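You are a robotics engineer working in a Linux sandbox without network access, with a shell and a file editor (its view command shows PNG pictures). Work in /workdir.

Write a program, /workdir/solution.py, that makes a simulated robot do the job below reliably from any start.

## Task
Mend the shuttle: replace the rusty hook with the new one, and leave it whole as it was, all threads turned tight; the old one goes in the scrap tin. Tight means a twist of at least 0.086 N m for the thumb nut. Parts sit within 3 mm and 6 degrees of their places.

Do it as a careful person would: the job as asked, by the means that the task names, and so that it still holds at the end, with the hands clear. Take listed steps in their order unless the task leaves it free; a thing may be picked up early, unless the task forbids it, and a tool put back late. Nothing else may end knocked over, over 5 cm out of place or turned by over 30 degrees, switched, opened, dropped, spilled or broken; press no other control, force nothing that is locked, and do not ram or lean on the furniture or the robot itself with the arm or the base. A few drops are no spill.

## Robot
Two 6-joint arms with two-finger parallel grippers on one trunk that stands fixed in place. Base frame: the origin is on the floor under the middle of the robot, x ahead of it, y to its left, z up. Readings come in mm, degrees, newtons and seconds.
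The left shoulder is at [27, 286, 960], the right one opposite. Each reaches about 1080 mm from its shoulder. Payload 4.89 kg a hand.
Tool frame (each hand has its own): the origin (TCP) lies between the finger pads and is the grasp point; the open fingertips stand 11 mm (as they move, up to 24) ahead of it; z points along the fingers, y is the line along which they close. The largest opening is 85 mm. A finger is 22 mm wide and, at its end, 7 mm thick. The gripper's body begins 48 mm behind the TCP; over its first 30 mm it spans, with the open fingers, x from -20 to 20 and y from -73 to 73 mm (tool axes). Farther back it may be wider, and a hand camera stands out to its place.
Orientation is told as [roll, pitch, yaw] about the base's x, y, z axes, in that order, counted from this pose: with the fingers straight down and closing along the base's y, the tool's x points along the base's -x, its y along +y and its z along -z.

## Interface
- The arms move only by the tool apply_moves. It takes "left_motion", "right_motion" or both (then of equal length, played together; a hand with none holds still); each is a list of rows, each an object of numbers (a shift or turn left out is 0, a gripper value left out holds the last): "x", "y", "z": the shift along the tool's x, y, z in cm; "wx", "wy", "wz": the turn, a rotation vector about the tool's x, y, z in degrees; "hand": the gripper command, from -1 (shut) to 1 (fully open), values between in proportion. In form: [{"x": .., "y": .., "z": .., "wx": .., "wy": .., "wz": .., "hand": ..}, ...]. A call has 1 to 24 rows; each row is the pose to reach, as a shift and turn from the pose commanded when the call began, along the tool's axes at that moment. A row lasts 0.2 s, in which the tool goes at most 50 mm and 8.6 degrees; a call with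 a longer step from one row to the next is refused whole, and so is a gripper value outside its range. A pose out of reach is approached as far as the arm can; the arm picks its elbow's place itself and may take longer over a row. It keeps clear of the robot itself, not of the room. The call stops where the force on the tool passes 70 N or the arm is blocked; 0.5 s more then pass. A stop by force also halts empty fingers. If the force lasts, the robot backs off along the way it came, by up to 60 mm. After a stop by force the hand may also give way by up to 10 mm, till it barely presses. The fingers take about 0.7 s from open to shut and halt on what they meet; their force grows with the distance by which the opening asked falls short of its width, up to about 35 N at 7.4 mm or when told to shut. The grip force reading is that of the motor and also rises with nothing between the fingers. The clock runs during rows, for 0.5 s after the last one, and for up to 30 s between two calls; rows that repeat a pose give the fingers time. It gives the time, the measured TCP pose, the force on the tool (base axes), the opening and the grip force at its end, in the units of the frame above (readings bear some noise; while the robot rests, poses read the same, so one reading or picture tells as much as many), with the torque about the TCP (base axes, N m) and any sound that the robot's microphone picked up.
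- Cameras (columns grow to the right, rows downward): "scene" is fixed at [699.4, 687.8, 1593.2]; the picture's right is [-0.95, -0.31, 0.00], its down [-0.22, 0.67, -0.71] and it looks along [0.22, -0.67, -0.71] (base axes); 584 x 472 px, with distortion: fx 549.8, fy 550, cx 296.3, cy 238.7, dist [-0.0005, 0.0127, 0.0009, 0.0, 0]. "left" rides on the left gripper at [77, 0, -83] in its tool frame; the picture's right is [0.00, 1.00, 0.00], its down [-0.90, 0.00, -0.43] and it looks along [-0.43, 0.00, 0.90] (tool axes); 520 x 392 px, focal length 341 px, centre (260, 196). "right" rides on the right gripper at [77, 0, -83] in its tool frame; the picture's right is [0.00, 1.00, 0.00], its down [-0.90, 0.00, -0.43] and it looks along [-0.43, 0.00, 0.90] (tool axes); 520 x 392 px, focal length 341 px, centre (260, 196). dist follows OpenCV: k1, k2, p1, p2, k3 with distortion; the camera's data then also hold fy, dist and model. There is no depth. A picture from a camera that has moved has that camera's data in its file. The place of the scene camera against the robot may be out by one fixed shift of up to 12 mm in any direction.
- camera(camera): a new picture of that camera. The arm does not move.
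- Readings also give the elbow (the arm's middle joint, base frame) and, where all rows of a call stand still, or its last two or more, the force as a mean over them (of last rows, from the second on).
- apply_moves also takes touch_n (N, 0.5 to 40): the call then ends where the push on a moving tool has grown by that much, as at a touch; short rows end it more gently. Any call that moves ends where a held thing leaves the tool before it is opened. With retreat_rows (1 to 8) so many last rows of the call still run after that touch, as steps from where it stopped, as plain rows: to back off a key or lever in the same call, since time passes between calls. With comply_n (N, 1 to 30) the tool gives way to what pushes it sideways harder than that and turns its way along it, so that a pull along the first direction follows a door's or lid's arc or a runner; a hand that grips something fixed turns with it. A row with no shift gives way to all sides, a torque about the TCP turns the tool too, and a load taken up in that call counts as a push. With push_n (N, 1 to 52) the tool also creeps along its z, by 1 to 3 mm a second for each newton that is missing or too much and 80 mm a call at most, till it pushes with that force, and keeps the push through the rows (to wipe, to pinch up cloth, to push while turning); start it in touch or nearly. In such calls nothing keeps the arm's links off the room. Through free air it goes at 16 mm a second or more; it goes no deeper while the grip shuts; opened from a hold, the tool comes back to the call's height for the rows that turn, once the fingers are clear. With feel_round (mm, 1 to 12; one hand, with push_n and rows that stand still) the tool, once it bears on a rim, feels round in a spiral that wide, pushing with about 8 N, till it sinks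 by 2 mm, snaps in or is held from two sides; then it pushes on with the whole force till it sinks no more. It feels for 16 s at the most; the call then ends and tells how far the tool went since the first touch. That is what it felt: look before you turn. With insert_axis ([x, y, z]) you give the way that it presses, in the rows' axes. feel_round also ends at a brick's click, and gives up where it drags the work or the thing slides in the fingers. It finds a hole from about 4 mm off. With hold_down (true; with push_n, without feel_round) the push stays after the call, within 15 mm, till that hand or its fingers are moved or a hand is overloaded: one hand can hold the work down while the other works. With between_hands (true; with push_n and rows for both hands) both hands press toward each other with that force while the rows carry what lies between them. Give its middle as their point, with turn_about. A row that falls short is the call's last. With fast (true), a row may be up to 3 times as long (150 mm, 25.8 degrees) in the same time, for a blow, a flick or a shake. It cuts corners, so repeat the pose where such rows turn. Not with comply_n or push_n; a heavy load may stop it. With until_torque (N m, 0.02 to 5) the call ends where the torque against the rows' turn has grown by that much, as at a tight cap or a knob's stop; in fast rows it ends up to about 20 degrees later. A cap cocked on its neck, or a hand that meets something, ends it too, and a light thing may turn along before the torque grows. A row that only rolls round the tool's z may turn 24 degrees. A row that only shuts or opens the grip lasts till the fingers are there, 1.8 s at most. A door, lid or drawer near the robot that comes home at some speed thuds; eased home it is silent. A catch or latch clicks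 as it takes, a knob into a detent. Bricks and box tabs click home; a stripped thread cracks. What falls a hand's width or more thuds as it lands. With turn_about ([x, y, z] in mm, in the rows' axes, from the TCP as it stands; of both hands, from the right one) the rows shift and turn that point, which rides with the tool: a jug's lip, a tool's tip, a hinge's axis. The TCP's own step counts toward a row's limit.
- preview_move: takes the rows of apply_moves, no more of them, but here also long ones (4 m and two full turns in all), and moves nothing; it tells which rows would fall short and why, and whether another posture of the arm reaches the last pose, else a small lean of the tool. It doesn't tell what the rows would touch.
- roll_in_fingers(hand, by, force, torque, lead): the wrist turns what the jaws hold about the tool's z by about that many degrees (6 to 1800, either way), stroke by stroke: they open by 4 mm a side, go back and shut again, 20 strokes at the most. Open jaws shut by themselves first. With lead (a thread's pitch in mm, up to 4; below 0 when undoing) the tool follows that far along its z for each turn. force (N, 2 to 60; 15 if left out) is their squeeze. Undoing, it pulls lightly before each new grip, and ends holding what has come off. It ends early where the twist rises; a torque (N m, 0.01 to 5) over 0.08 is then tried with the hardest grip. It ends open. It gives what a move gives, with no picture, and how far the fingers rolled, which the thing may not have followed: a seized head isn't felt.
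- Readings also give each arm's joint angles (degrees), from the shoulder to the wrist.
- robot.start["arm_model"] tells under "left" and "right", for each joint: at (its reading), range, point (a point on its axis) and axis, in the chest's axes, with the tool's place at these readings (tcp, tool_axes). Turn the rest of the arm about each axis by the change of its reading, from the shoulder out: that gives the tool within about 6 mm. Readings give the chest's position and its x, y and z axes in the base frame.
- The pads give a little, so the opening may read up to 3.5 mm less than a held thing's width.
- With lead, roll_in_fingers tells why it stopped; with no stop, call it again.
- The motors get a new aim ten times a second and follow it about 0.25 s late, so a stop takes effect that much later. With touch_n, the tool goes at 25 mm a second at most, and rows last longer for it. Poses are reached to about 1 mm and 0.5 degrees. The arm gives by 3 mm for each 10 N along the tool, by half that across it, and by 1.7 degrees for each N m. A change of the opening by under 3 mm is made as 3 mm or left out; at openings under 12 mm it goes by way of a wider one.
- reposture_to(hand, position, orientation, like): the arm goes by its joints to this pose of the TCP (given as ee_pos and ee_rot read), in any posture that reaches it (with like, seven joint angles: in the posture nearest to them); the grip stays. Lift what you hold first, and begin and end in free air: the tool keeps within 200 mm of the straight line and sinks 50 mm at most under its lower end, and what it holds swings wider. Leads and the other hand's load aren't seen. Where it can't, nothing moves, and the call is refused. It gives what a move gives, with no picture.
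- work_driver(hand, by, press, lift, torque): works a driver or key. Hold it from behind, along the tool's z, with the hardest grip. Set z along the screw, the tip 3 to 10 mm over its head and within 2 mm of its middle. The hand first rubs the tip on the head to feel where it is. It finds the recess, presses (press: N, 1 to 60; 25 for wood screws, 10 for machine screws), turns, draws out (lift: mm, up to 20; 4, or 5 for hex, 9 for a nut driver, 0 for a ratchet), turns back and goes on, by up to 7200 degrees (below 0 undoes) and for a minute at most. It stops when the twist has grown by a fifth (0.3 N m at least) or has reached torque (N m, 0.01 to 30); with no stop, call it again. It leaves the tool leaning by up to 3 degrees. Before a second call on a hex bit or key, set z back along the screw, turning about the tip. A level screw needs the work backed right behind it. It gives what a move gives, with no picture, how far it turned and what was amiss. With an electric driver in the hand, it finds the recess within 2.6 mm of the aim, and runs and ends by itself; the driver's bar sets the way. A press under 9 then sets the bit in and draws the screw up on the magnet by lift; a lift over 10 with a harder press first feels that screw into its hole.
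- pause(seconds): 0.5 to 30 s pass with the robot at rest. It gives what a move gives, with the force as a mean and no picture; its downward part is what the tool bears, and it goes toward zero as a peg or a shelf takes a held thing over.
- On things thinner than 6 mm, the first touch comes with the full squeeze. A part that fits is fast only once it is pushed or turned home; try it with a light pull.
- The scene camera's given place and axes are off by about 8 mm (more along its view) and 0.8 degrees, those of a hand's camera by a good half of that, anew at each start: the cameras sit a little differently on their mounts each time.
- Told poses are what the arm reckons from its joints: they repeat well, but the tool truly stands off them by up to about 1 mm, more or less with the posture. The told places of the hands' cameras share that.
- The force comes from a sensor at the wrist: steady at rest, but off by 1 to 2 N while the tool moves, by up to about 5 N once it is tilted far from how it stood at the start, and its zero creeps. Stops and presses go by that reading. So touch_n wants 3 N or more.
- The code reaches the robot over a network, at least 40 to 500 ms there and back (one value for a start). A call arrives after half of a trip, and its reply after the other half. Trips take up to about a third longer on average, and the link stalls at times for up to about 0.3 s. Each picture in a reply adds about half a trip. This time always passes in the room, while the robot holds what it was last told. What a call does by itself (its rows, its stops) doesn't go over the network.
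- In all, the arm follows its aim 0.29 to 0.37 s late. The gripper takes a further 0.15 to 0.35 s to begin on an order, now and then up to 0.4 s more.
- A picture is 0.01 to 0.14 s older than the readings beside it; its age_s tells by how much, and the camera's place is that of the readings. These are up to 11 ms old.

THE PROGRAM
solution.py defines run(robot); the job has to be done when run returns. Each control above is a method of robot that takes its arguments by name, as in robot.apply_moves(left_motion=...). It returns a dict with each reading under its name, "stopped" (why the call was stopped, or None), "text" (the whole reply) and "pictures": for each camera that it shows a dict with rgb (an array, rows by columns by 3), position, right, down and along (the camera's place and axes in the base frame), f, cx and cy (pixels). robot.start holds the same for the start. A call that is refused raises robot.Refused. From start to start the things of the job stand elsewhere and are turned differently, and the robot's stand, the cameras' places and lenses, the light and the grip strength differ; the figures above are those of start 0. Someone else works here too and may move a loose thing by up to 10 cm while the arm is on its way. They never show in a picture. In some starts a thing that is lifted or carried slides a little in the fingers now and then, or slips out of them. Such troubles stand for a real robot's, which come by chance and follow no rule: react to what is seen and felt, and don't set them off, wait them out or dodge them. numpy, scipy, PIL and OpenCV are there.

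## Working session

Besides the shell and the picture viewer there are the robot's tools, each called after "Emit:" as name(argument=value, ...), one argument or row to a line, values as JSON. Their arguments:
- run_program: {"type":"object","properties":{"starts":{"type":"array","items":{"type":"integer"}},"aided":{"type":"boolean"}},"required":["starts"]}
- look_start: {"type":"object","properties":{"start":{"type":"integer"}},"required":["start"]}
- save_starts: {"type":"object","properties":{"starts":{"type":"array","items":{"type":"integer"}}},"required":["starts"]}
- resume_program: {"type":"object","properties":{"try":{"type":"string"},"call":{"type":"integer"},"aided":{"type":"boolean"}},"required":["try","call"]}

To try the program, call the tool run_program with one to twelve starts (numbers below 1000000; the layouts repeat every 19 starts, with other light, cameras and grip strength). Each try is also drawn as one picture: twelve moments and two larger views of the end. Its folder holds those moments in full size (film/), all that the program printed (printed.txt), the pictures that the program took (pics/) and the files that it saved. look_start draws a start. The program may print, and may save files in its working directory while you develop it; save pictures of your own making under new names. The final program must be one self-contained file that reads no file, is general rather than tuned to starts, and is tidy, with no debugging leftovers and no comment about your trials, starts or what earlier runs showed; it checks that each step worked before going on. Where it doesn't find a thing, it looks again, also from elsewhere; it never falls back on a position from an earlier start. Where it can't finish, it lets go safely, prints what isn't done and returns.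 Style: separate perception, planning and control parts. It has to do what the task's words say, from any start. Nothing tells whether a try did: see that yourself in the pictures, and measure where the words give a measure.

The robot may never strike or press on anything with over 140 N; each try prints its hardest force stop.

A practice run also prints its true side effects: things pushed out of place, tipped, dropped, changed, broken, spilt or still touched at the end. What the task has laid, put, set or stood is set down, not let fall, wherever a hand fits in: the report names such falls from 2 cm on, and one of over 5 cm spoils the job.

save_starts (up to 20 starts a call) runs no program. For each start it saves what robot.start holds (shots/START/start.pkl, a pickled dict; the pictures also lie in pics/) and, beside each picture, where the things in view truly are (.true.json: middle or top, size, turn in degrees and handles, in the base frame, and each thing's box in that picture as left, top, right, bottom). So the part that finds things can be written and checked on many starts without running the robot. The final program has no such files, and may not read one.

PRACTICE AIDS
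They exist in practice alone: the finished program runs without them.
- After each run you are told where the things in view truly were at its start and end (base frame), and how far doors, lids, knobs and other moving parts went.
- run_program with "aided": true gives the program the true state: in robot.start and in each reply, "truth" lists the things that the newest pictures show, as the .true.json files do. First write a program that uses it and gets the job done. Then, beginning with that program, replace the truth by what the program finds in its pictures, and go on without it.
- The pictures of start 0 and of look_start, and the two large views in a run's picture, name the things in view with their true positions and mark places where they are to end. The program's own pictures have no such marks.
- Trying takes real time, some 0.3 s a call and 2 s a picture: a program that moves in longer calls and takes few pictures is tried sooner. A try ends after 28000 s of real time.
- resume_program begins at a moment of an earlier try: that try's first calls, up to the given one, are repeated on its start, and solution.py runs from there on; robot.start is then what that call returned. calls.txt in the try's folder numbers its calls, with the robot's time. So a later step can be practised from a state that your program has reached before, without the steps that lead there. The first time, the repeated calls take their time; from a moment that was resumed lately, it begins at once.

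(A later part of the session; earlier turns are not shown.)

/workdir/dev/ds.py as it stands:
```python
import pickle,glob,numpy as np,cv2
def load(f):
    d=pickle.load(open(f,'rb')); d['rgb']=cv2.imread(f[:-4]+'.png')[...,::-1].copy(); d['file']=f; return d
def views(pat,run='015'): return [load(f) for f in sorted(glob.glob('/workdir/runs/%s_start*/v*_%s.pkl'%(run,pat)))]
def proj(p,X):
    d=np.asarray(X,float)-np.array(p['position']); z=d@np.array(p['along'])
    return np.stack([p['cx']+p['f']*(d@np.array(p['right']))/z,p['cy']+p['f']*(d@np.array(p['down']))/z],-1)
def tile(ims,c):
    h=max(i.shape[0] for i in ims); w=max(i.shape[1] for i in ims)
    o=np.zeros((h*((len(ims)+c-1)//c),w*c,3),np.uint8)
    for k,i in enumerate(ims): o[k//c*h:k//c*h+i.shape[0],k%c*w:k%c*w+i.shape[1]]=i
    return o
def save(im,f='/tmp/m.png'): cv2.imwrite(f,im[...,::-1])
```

```bash
cd /workdir; ls; ls dev src; cat dev/build.sh; cat dev/wrap.py; cat dev/lib.py
```

```text
__pycache__
dev
pics
runs
shots
solution.py
src
start0
dev:
aided1.py
base.py
build.sh
col.py
ds.py
kin.py
lib.py
logit.py
mont.py
p_tight.py
t1.py
t2.py
vis0.py
wrap.py

src:
a_geometry.py
b_shapes.py
c_perception.py
d_bench.py
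e_planning.py
f_control.py
#!/bin/bash
# build.sh [extra dev files...] ; with "clean" builds the final program
cd /workdir
if [ "$1" = clean ]; then cat src/[a-z]_*.py > solution.py; else cat src/[a-z]_*.py dev/wrap.py "$@" > solution.py; fi
python -m py_compile solution.py && wc -l solution.py


# ---- development wrapper ----
import pickle as _pk, time as _time, traceback as _tb
_f=open('log.txt','w'); np.set_printoptions(suppress=True,precision=1)
def _log(*a): print(*a,file=_f,flush=True)
_st={'n':0,'truth':[],'calls':0,'job':None}
def _ps(p): return 'None' if p is None else '%s y%.1f t%.0f'%(np.round(p.p,1),p.yaw,p.tilt)
_call=Link.call
def _call2(s,control,**k):
    r=_call(s,control,**k); _st['calls']+=1
    side=k.get('hand') or ('left' if 'left_motion' in k else 'right'); R=s.reply
    ex=[l[:100] for l in R['text'].split('\n') if not l.startswith(('time_s','left_','right_','chest','left joints','right joints','stops so far')) and 'changed by as much' not in l]
    opt={a:b for a,b in k.items() if 'motion' not in a and a!='hand'}
    _log('      c%d %.0f %s %s %s w%.1f F%s T%.2f'%(_st['calls'],R['time_s'],side[0],R[side+'_ee_pos'],R[side+'_ee_rot'],R[side+'_width'],R[side+'_ft_force'],R[side+'_wrist_torque'][2]),opt or '',ex or '')
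    return r
Link.call=_call2
def _picture(s):
    r=s.link.robot.camera(camera=s.side); _st['calls']+=1; _st['n']+=1; pic=dict(r['pictures'][s.side]); rgb=pic.pop('rgb')
    _st['truth']=r.get('truth',[]); j=_st['job']; b=j.bench
    st=dict(machine=(b.machine.p,b.machine.R),parts={p.name:(p.pose and (p.pose.p,p.pose.R),p.last and (p.last.p,p.last.R),p.seated) for p in b.parts},tall=[t.outline for t in b.tall],
            load=j.load and j.load.name,hold=j.hold and (j.hold.p,j.hold.R),mount=(s.mount.p,s.mount.R),worker=b.worker)
    import sys; fr=sys._getframe(1); names=[]
    while fr:
        if fr.f_code.co_name in('calibrate','survey','look_at_shuttle','search','approach','carry','set_down','fit','align_beak'): names.append(fr.f_code.co_name)
        fr=fr.f_back
    tag={'calibrate':'cal'}.get(names[0],names[0]) if names else 'x'
    _pk.dump(dict(pic=pic,side=s.side,p=s.tool.p,rpy=s.reading('ee_rot'),w=s.width,truth=_st['truth'],tag=tag,t=s.link.reply['time_s'],state=st),open('v%03d_%s.pkl'%(_st['n'],tag),'wb'))
    cv2.imwrite('v%03d_%s.png'%(_st['n'],tag),rgb[...,::-1]); _log('    v%03d %s c%d'%(_st['n'],tag,_st['calls']))
    return r['pictures'][s.side]
Arm.picture=_picture
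def _true(part,near):
    c=[t for t in _st['truth'] if (part.name.split()[-1] in t['name'] if 'hook' not in part.name else t['name']==part.name) and ('case' in t['name'])==('case' in part.name) and 'centre' in t]
    if not c: return ''
    t=min(c,key=lambda t:np.linalg.norm(np.array(t['centre'])-near)); return '| true %s y%.0f t%s'%(t['centre'],wrap(t['yaw']+90),t.get('tilt'))
def _trace(name,fmt):
    f=globals()[name]
    def g(*a,**k):
        t=_time.process_time(); r=f(*a,**k); _log('   ',name,fmt(r,*a),'(%.1fs)'%(_time.process_time()-t)); return r
    globals()[name]=g
_trace('confirm',lambda r,v,b,p,*a:'%s %s sc %s %s'%(p.name,_ps(r),r and '%.2f'%rate([v],p.kind.shape,r,b.things(p)).score,_true(p,p.pose.p)))
_trace('discover',lambda r,v,b,p,*a:'%s %s %s %s'%(p.name,_ps(r and r.pose),r and '%.2f'%r.score,_true(p,p.last.p)))
_trace('measure_hold',lambda r,v,b,p,h:'%s %s -> %s world %s %s'%(p.name,np.round(h.p,1),r and np.round(r.p,1),_ps(r and v.tool*r),_true(p,v.tool.p)))
_trace('track_machine',lambda r,*a:_ps(r)+str([(t['centre'],t['yaw']) for t in _st['truth'] if 'machine' in t['name']]))
_trace('find_machine',lambda r,*a:_ps(r))
_trace('plan_grasp',lambda r,b,p,*a:'%s %s'%(p.name,r and (r.side,np.round(r.tool.p,1),np.round(posture(r.side,r.tool)[2]),r.opening,round(r.cost,1))))
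_transfer=Handler.transfer
def _transfer2(s,part,landing,put): _log('== %s %s'%(part.name,landing.__name__)); return _transfer(s,part,landing,put)
Handler.transfer=_transfer2
_init=Handler.__init__
def _init2(s,robot): _init(s,robot); _st['job']=s
Handler.__init__=_init2
for _c in (Mishap,Failure):
    def _mk(c):
        def i(s,*a): Exception.__init__(s,*a); _log('!! %s %s'%(c.__name__,a))
        c.__init__=i
    _mk(_c)
_sink=Mender.sink
def _sink2(s,tool): _log('    sink to',_ps(tool)); r=_sink(s,tool); _log('    sunk',r,np.round(s.arm.tool.p-tool.p,1)); return r
Mender.sink=_sink2
_run=run
def run(robot):
    try: _run(robot)
    except Exception: _log(_tb.format_exc()); raise
    _log('END')
import sys,glob,os; sys.path.insert(0,'/workdir/dev')
from ds import load,views as dsviews,tile,save
import pickle
for _f in sorted(glob.glob('/workdir/src/[a-z]_*.py')): exec(compile(open(_f).read(),_f,'exec'))
np.set_printoptions(suppress=True,precision=2,linewidth=170)
R0=np.diag([-1.,1,-1])
def pic(d): return dict(d['pic'],rgb=d['rgb'])
def toolpose(d): return Pose(d['p'],turn(*d['rpy'])@R0)
_m={}
def mount(run,side):
    f='/workdir/runs/%s/mount_%s.pkl'%(run,side)
    if (run,side) not in _m:
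        if os.path.exists(f): _m[run,side]=Pose(*pickle.load(open(f,'rb')))
        else:
            ds=[d for d in map(load,sorted(glob.glob('/workdir/runs/%s/v*_cal.pkl'%run))) if d['side']==side]
            m=_m[run,side]=calibrate_mount([(pic(d),d['w']) for d in ds]); pickle.dump((m.p,m.R),open(f,'wb'))
    return _m[run,side]
def view(d,m=None): return View(pic(d),toolpose(d),d['w'],m or mount(d['file'].split('/')[3],d['side']))
def get(run,pat): return [load(f) for f in sorted(glob.glob('/workdir/runs/%s/v*_%s.pkl'%(run,pat)))]
RUNS=[r.split('/')[-1] for r in sorted(glob.glob('/workdir/runs/01[45]_start*'))]
def tpose(t): return Pose(t['centre'],turn(z=t['yaw']+90))
def truth(d,name,near=None):
    c=[t for t in d['truth'] if name in t['name'] and 'centre' in t]; near=d['p'] if near is None else near
    return min(c,key=lambda t:np.linalg.norm(np.array(t['centre'][:2])-near[:2])) if c else None
def overlay(d,v,items,scale=3,box=None):
    box=box or (0,0,520,392); im=cv2.resize(d['rgb'][box[1]:box[3],box[0]:box[2]],None,fx=scale,fy=scale,interpolation=cv2.INTER_CUBIC)
    for k,(sh,po) in enumerate(items):
        pc=v.outline(sh,po,[it for j,it in enumerate(items) if j!=k],4)[0]
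        for p in v.project(po(pc[:,0])):
            p=(p-box[:2]+0.5)*scale-0.5; cv2.circle(im,(int(p[0]*16),int(p[1]*16)),18,(0,255,0),-1,cv2.LINE_AA,4)
    return im
def around_px(v,p,h):
    u=v.project(np.array(p,float)).astype(int); u=np.clip(u,h,[520-h,392-h]); return (u[0]-h,u[1]-h,u[0]+h,u[1]+h)
def dm(m):
    return np.r_[m.p-CAMERA_MOUNT.p,Rotation.from_matrix(m.R@CAMERA_MOUNT.R.T).as_rotvec(degrees=True)]
K={'nut':(nut_kind(),'thumb nut'),'bobbin':(bobbin_kind(),'wound bobbin'),'case':(case_kind(),'bobbin case'),'new':(hook_kind('steel'),'new hook'),'old':(hook_kind('rust'),'rusty hook'),'ring':(ring_kind(),'race ring'),'cover':(cover_kind(),'shuttle cover')}
def per_edge(v,sh,po,others=(),reach=2.5):
    out={}
    items=[('c',c) for c in sh.circles]+[('r',r) for r in sh.rods]
    for k,(t,e) in enumerate(items):
        s=Shape(sh.skin); s.solids=sh.solids; s.circles=[e] if t=='c' else []; s.rods=[e] if t=='r' else []
        eye=po.inverse()(v.camera.p); pc=s.edges(eye,3*v.mm_per_pixel(po.p)); pc=pc[v.shows(po(pc[:,0]),others)]
        if len(pc)<3: continue
        px,n=v.trace(po(pc)); q,st=v.snap(px,n,reach)
        if t=='c':
            c=np.array([0,e[2],e[1]]); d=unit(pc[:,0]-c); dr=((v.project(po(pc[:,0]+d*0.1))-px)*n).sum(1)/0.1; dz=((v.project(po(pc[:,0]+UP*0.1))-px)*n).sum(1)/0.1
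            out['c r%.1f z%.1f y%.0f'%e]=np.c_[dr,dz,((q-px)*n).sum(1),st]
        else:
            d=pc[:,0]-(e[0]+e[1])/2 if e[2] and abs(e[0][0])+abs(e[1][0])==0 else pc[:,0].copy(); w=unit(e[1]-e[0]); d=d-np.outer(d@w,w); d[:,2]=0; d=unit(d)
            dr=((v.project(po(pc[:,0]+d*0.1))-px)*n).sum(1)/0.1; dz=((v.project(po(pc[:,0]+UP*0.1))-px)*n).sum(1)/0.1
            out['l %s %s'%(e[0],e[1])]=np.c_[dr,dz,((q-px)*n).sum(1),st]
    return out
def report(acc):
    for k,a in acc.items():
        a=np.concatenate(a); w=np.clip(a[:,3]/10,0,1); x=np.zeros(2)
        for _ in range(8):
            W=w/(1+((a[:,2]-a[:,:2]@x)/0.5)**2); x=np.linalg.solve(a[:,:2].T@(a[:,:2]*W[:,None])+np.diag([1,len(a)*0.02]),a[:,:2].T@(W*a[:,2]))
        print('    ',k,'n',len(a),'dr,dz',x,'str %.0f'%np.median(a[:,3]),'mad %.2f'%np.median(abs(a[:,2]-a[:,:2]@x)))
def bench_from(d,S=None):
    """bench from the truth in a dumped view"""
    b=Bench(); T=d['truth']
    m=[t for t in T if 'machine' in t['name']]
    b.machine=Pose(np.array(m[0]['centre'])-[69,-140,67],turn(z=m[0]['yaw']+90)) if m else Pose(S)
    nuts=list(b.nuts)
    for t in T:
        n=t['name']
        p={'shuttle cover':b.cover,'bobbin case':b.case,'wound bobbin':b.bobbin,'race ring':b.ring,'rusty hook':b.old_hook,'new hook':b.new_hook}.get(n)
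        if n=='thumb nut': p=nuts.pop() if t['centre'][1]>b.machine.p[1] and len(nuts)>1 else nuts.pop(0)
        if n=='scrap tin': b.tin.pose=Pose(np.array(t['top'])+[0,0,7] if 'top' in t else t['centre'],turn(z=t['yaw']+90))
        if p:
            po=Pose(t['centre'],turn(x=180 if t['tilt']>170 else 0,z=t['yaw']+90))
            if p in (b.old_hook,b.new_hook): po.p[2]+=0.5
            b.place(p,po)
    return b
def runS(run): return np.array(truth(get(run,'surveyR')[0],'cover')['centre'])-[0,0,110]
def part_of(b,kind,near):
    c={'cover':[b.cover],'case':[b.case],'bobbin':[b.bobbin],'ring':[b.ring],'old':[b.old_hook],'new':[b.new_hook],'nut':b.nuts}[kind]
    c=[p for p in c if p.pose]
    return min(c,key=lambda p:np.linalg.norm(p.pose.p[:2]-near[:2])) if c else None
```

```bash
cd /workdir; cat src/a_geometry.py src/b_shapes.py
```

```text
"""Replace the rusty hook in a sewing machine's shuttle.

The shuttle is taken apart (cover, bobbin case, bobbin, two thumb nuts, race
ring), the old hook goes into the scrap tin, and the shuttle is rebuilt round
the new hook.  The file has five parts: geometry, the shapes of the things,
perception, planning and control.  Lengths are in mm, angles in degrees.
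"""
import contextlib
import functools
import itertools
from dataclasses import dataclass

import cv2
import numpy as np
from scipy.spatial.transform import Rotation

# =============================================================================
# Geometry
# =============================================================================
UP = np.array([0.0, 0.0, 1.0])


def turn(x=0.0, y=0.0, z=0.0):
    """The rotation about the fixed x, y and z axes, in that order."""
    return Rotation.from_euler("xyz", [x, y, z], degrees=True).as_matrix()


def wrap(angle, period=360.0):
    return (angle + period / 2) % period - period / 2


def unit(vectors):
    return vectors / (np.linalg.norm(vectors, axis=-1, keepdims=True) + 1e-12)


def grid(*axes):
    """All combinations of the values on the axes, one a row."""
    return np.stack(np.meshgrid(*axes, indexing="ij"), -1).reshape(-1, len(axes)).astype(float)


def span(half, step):
    """Evenly spaced values from -half to half that include 0."""
    count = int(round(half / step))
    return np.arange(-count, count + 1) * float(step)


class Pose:
    """A rigid placement.  Calling it carries points into the outer frame."""

    def __init__(self, p=(0, 0, 0), R=np.eye(3)):
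        self.p = np.array(p, float)
        self.R = np.array(R, float)

    def __call__(self, points):
        return np.asarray(points, float) @ self.R.T + self.p

    def __mul__(self, other):
        return Pose(self(other.p), self.R @ other.R)

    def inverse(self):
        return Pose(-self.p @ self.R, self.R.T)

    def shifted(self, offset):
        return Pose(self.p + offset, self.R)

    def turned(self, yaw):
        return Pose(self.p, turn(z=yaw) @ self.R)

    @property
    def yaw(self):
        return np.degrees(np.arctan2(-self.R[0, 1], self.R[1, 1]))

    @property
    def tilt(self):
        return np.degrees(np.arccos(np.clip(self.R[2, 2], -1, 1)))

    def gap(self, other):
        """The distance and the angle to another pose."""
        return np.linalg.norm(self.p - other.p), np.degrees(Rotation.from_matrix(self.R.T @ other.R).magnitude())


class Prism:
    """A convex outline (anticlockwise) drawn out from one height to another."""

    def __init__(self, outline, bottom, top, rounding=0.0):
        self.outline, self.top, self.rounding = np.array(outline, float), top, rounding
        along = unit(np.roll(self.outline, -1, 0) - self.outline)
        sides = np.c_[along[:, 1], -along[:, 0], np.zeros(len(along))]
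        self.normals = np.vstack([sides, UP, -UP])
        self.offsets = np.r_[(sides[:, :2] * self.outline).sum(1), top, -bottom]
        self.corners = np.vstack([np.c_[self.outline, np.full(len(along), z)] for z in (bottom, top)])

    def hides(self, points, eye, skin):
        """Which points the prism, less a skin all round, hides from the eye."""
        depth = self.offsets - skin - 0.3 * self.rounding - points @ self.normals.T
        rate = (eye - points) @ self.normals.T
        reach = depth / np.where(np.abs(rate) < 1e-9, 1e-9, rate)
        enter = np.where(rate <= -1e-9, reach, 0).max(1, initial=0)
        leave = np.where(rate > -1e-9, reach, 1).min(1, initial=1)
        return enter < leave

    def faces(self, step):
        """Points all over the top and the bottom."""
        points = self.surface(step)
        inside = (points @ self.normals.T - self.offsets).max(1) < 1e-6
        return np.vstack([points[inside], self.corners])

    def surface(self, step):
        """Points all over the prism, taken as its bounding box."""
        low, high = self.corners.min(0), self.corners.max(0)
        points = grid(*[np.linspace(a, b, int(np.ceil((b - a) / step)) + 1) for a, b in zip(low, high)])
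        return points[((points == low) | (points == high)).any(1)]


def block(x, y, z, rounding=0.0):
    (x0, x1), (y0, y1) = sorted(x), sorted(y)
    return Prism([(x0, y0), (x1, y0), (x1, y1), (x0, y1)], *z, rounding)


def envelope(points):
    """The upright prism round some points."""
    outline = cv2.convexHull(np.round(points[:, :2] * 4).astype(np.int32))[:, 0] / 4
    return Prism(outline, points[:, 2].min(), points[:, 2].max())


def around(radius, count, z=0.0, y=0.0, phase=0.0):
    """Points on a level circle."""
    angle = np.arange(count) * 2 * np.pi / count + phase
    return np.c_[radius * np.cos(angle), y + radius * np.sin(angle), np.full(count, z)]


class Shape:
    """What a thing looks like: its solids, its edges and its coloured spots."""

    def __init__(self, skin=0.3):
        self.solids, self.circles, self.rods, self.spots = [], [], [], {}
        self.skin = skin

    def circle(self, radius, z, y=0.0):
        self.circles.append((radius, z, y))
        return self

    def line(self, start, end, radius=0.0):
        """A straight edge; with a radius, the two flanks of a round rod."""
        self.rods.append((np.array(start, float), np.array(end, float), radius))
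        return self

    def loop(self, x, y, z, radius=0.0):
        """A level rectangle of straight edges."""
        corners = [(x[0], y[0], z), (x[1], y[0], z), (x[1], y[1], z), (x[0], y[1], z)]
        for start, end in zip(corners, corners[1:] + corners[:1]):
            self.line(start, end, radius)
        return self

    def solid(self, prism):
        self.solids.append(prism)
        return self

    def cylinder(self, radius, z, y=0.0, bevel=0.0):
        self.solid(Prism(around(radius, 24, y=y)[:, :2], *z))
        self.circle(radius, z[0], y).circle(radius - bevel, z[1], y)
        return self.line((0, y, z[0]), (0, y, z[1]), radius)

    def box(self, x, y, z, rounding=0.0):
        self.solid(block(x, y, z, rounding))
        x, y, z = [(a + rounding, b - rounding) for a, b in (x, y, z)]
        for corner in itertools.product(x, y):
            self.line((*corner, z[0]), (*corner, z[1]), rounding)
        return self.loop(x, y, z[0], rounding).loop(x, y, z[1], rounding)

    def paint(self, material, *points):
        self.spots[material] = np.vstack(points)
        return self

    @property
    def corners(self):
        return np.vstack([solid.corners for solid in self.solids])

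    def hides(self, points, eye):
        hidden = np.zeros(len(points), bool)
        for solid in self.solids:
            hidden |= solid.hides(points, eye, self.skin)
        return hidden

    def edges(self, eye, step):
        """Short pieces (two points each) along the edges that face the eye."""
        pieces = []
        for radius, z, y in self.circles:
            count = max(10, int(2 * np.pi * radius / step))
            pieces.append(np.stack([around(radius, count, z, y), around(radius, count, z, y, 0.01)], 1))
        for start, end, radius in self.rods:
            count = max(2, int(np.linalg.norm(end - start) / step))
            points = start + (end - start) * np.linspace(0, 1, count + 2)[1:-1, None]
            way = unit(end - start)
            flank = radius * unit(np.cross(way, eye - start))
            for side in (flank, -flank) if radius else (flank,):
                pieces.append(np.stack([points + side, points + side + 0.1 * way], 1))
        pieces = np.concatenate(pieces)
        return pieces[~self.hides(pieces[:, 0], eye)]


class Group:
    """Several (shape, pose) pairs that are seen as one shape."""

    def __init__(self, members):
        self.members, self.spots = members, {}
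        for shape, pose in members:
            for material, points in shape.spots.items():
                self.spots[material] = np.vstack([self.spots.get(material, np.zeros((0, 3))), pose(points)])

    def hides(self, points, eye):
        hidden = np.zeros(len(points), bool)
        for shape, pose in self.members:
            back = pose.inverse()
            hidden[~hidden] = shape.hides(back(points[~hidden]), back(eye))
        return hidden

    def edges(self, eye, step):
        pieces = np.concatenate([pose(shape.edges(pose.inverse()(eye), step)) for shape, pose in self.members])
        return pieces[~self.hides(pieces[:, 0], eye)]


class Terrain:
    """How high things stand over each place on a table."""

    def __init__(self, level, prisms):
        self.level, self.prisms = level, prisms

    def height(self, points, margin=0.0):
        """The top of whatever comes within the margin of each point, seen from above."""
        flat, height = points[:, :2], np.full(len(points), self.level)
        low, high = flat.min(0) - margin, flat.max(0) + margin
        for prism in self.prisms:
            if (prism.outline.max(0) > low).all() and (prism.outline.min(0) < high).all():
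                near = (flat @ prism.normals[:-2, :2].T - prism.offsets[:-2]).max(1) < margin
                height[near] = np.maximum(height[near], prism.top)
        return height

    def overlap(self, points, margin=0.0):
        """How far the points have to rise to be over everything."""
        return (self.height(points, margin) - points[:, 2]).max()


# =============================================================================
# The shapes of the things
# =============================================================================
@dataclass
class Kind:
    """A sort of loose part.  Its frame lies in its middle, with z up its axis."""

    shape: Shape
    height: float
    width: float                # between the flats by which it is gripped
    flats: list                 # the yaws of the tool that meet them
    depth: float                # how far down from its top the fingertips go
    symmetry: float             # the turn after which it looks the same; 0 if round
    reversible: bool = False    # whether either face may be up
    rolls: bool = False         # whether it can lie on its side

    def points(self):
        """Points on its top and bottom faces."""
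        return np.vstack([solid.faces(4.0) for solid in self.shape.solids])


def hook_kind(material):
    shape = Shape().cylinder(20.0, (-7.5, -3.5)).cylinder(12.0, (-3.5, 7.5), bevel=0.6)
    shape.circle(2.9, 7.5).circle(2.9, -7.5)
    shape.paint(material, around(7.5, 12, 7.5), around(16, 12, -3.5), around(8, 8, -7.5), around(15, 12, -7.5))
    return Kind(shape, 15, 22.8, range(18, 360, 36), 9.0, 0)


def ring_kind():
    shape = Shape().cylinder(25.0, (-4, 4)).box((-9, 9), (-47, 47), (-4, 4))
    shape.rods = [rod for rod in shape.rods if rod[0][1] != -rod[1][1] or not rod[0][1]]
    for z in (-4, 4):
        shape.circle(13.0, z).circle(2.9, z, -38).circle(2.9, z, 38)
        for x, side in itertools.product((-9, 9), (-1, 1)):
            shape.line((x, 24 * side, z), (x, 47 * side, z))
    ears = grid((-5.5, 5.5), (-43, -30, 30, 43), (-4, 4))
    shape.paint("black", around(19, 12, 4), around(19, 12, -4), ears)
    flats = grid((90, 270), (-33.75, -11.25, 11.25, 33.75)).sum(1)
    return Kind(shape, 8, 49.0, flats, 7.0, 180, reversible=True)


def nut_kind():
    shape = Shape().cylinder(9.0, (-5.5, 6), bevel=0.95).circle(2.7, 6).circle(2.7, -6)
    shape.paint("brass", around(6, 10, 6), around(6, 10, -6), around(9, 10))
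    return Kind(shape, 12, 16.8, np.arange(22.5, 360, 45), 10.5, 0, reversible=True, rolls=True)


def bobbin_kind():
    shape = Shape().cylinder(10.1, (-6, 6)).circle(2.85, 6).circle(2.85, -6)
    shape.paint("steel", around(6.5, 10, 6), around(6.5, 10, -6)).paint("red", around(10, 12))
    return Kind(shape, 12, 18.6, np.arange(22.5, 360, 45), 10.5, 0, reversible=True, rolls=True)


def case_kind():
    shape = Shape().cylinder(12.5, (-7.5, 7.5), bevel=1.0).circle(11.0, -7.5).loop((-3, 3), (-9, 9), 7.8)
    shape.paint("steel", around(9.5, 12, 7.5), around(4, 4, 7.5))
    return Kind(shape, 15, 24.0, range(15, 360, 30), 12.0, 180, rolls=True)


def cover_kind():
    shape = Shape().box((-29, 29), (-52, 52), (-20, 20), 2.0).loop((-26, 26), (-49, 49), -20)
    for y in (-12, -6, 0, 6, 12):
        shape.line((-16, y, 20), (16, y, 20))
    shape.paint("blue", grid((-22, 22), span(44, 22), (-20, 20)), grid((-29, 29), span(40, 20), (0,)),
                grid(span(20, 20), (-52, 52), (0,)))
    return Kind(shape, 40, 58.0, (90, 270), 20.0, 180)


def tin_kind():
    shape = Shape().solid(block((-39, 39), (-51.5, 51.5), (-11, -7)))
    for side in (-1, 1):
        shape.solid(block((38.5 * side, 39.5 * side), (-52, 52), (-11, 11)))
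        shape.solid(block((-39.5, 39.5), (51 * side, 52 * side), (-11, 11)))
        for x, y, z in ((41.8, 54.3, 10.5), (39.5, 52.0, -10.0)):
            shape.line((x * side, -46, z), (x * side, 46, z)).line((-34, y * side, z), (34, y * side, z))
    shape.paint("red", grid(span(30, 15), span(42, 14), (-7,)), grid((-37, 37), span(42, 14), (5,)))
    return Kind(shape, 22, 85.0, (), 0.0, 180)


def machine_shape():
    """The sewing machine, which lies on its side.  Its frame lies on the table
    under the shuttle's pin, with y along the free arm and x toward the head."""
    shape = Shape(skin=0.5)
    shape.box((-72, -56), (-320, 60), (0, 110), 5).box((-33, 33), (-205, 56), (26, 90), 2)
    shape.box((88, 209), (-39, 51), (2, 110), 10).box((136, 203), (-205, -25), (13, 110), 10)
    shape.box((-56, 211), (-320, -202), (0, 115), 9)
    shape.solid(block((30, 200), (-340, -245), (0, 134))).solid(block((33, 88), (-8, 12), (45, 68)))
    shape.paint("blue", grid((-64,), span(180, 20) - 130, (110,)), grid((-72,), span(180, 20) - 130, (60,)))
    return shape


def race_shape():
    """The fixed race with its pin and two studs, in the machine's frame."""
    shape = Shape().cylinder(23.5, (90, 99)).circle(20.5, 99).cylinder(2.5, (99, 120.0))
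    shape.circles.remove((2.5, 99, 0.0))
    for side in (-1, 1):
        shape.solid(block((-9, 9), (20 * side, 46.5 * side), (90, 99))).cylinder(2.4, (99, 116.3), 38 * side)
        for z in (90, 99):
            shape.line((-9, 46.5 * side, z), (9, 46.5 * side, z))
            for x in (-9, 9):
                shape.line((x, 22 * side, z), (x, 46.5 * side, z))
    return shape


def fingertip(opening):
    """How far the fingertips stand ahead of the tool point."""
    return np.interp(opening, (0, 12, 25, 38, 50, 58, 70, 85), (23.7, 23.9, 23.6, 22.6, 20.9, 19.2, 16, 11))


def pad_shape(opening):
    """The edges of the finger pads that the hand's camera sees, in the tool frame."""
    shape, tip = Shape(), fingertip(opening)
    for side in (-1, 1):
        inner, rubber, outer = side * (opening / 2 + np.array([0, 1.58, 6.63]))
        root = tip - 37.1
        shape.line((10.96, inner, tip), (-10.96, inner, tip)).line((-10.96, inner, tip), (-10.96, inner, root))
        shape.line((10.96, outer, tip - 3), (10.96, outer, root)).line((10.96, rubber, tip - 3), (10.96, rubber, root))
        shape.line((10.96, rubber, root), (10.96, outer, root))
    return shape


def finger_shape(opening):
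    """The fingers with their links, in the tool frame."""
    shape, tip, half = Shape(skin=-0.5), fingertip(opening), opening / 2
    for side in (-1, 1):
        shape.solid(block((-11, 11), (side * half, side * (half + 7.5)), (tip - 38, tip)))
        shape.solid(block((-11, 11), (side * half, side * (half + 14)), (tip - 60, tip - 14)))
        shape.solid(block((-18, 18), (side * half, side * max(64, half + 31)), (-70, tip - 40)))
    return shape


HAND_BODY = (block((-20, 20), (-66, 66), (-85, -45)), block((-55, 97), (-28, 28), (-118, -78)),
             block((-45, 45), (-45, 45), (-200, -92)))
CAMERA_MOUNT = Pose((77, 0, -83), turn(y=-25.5) @ turn(z=90))
MACHINE, RACE = machine_shape(), race_shape()
TIN_FLOOR = 4.0
```

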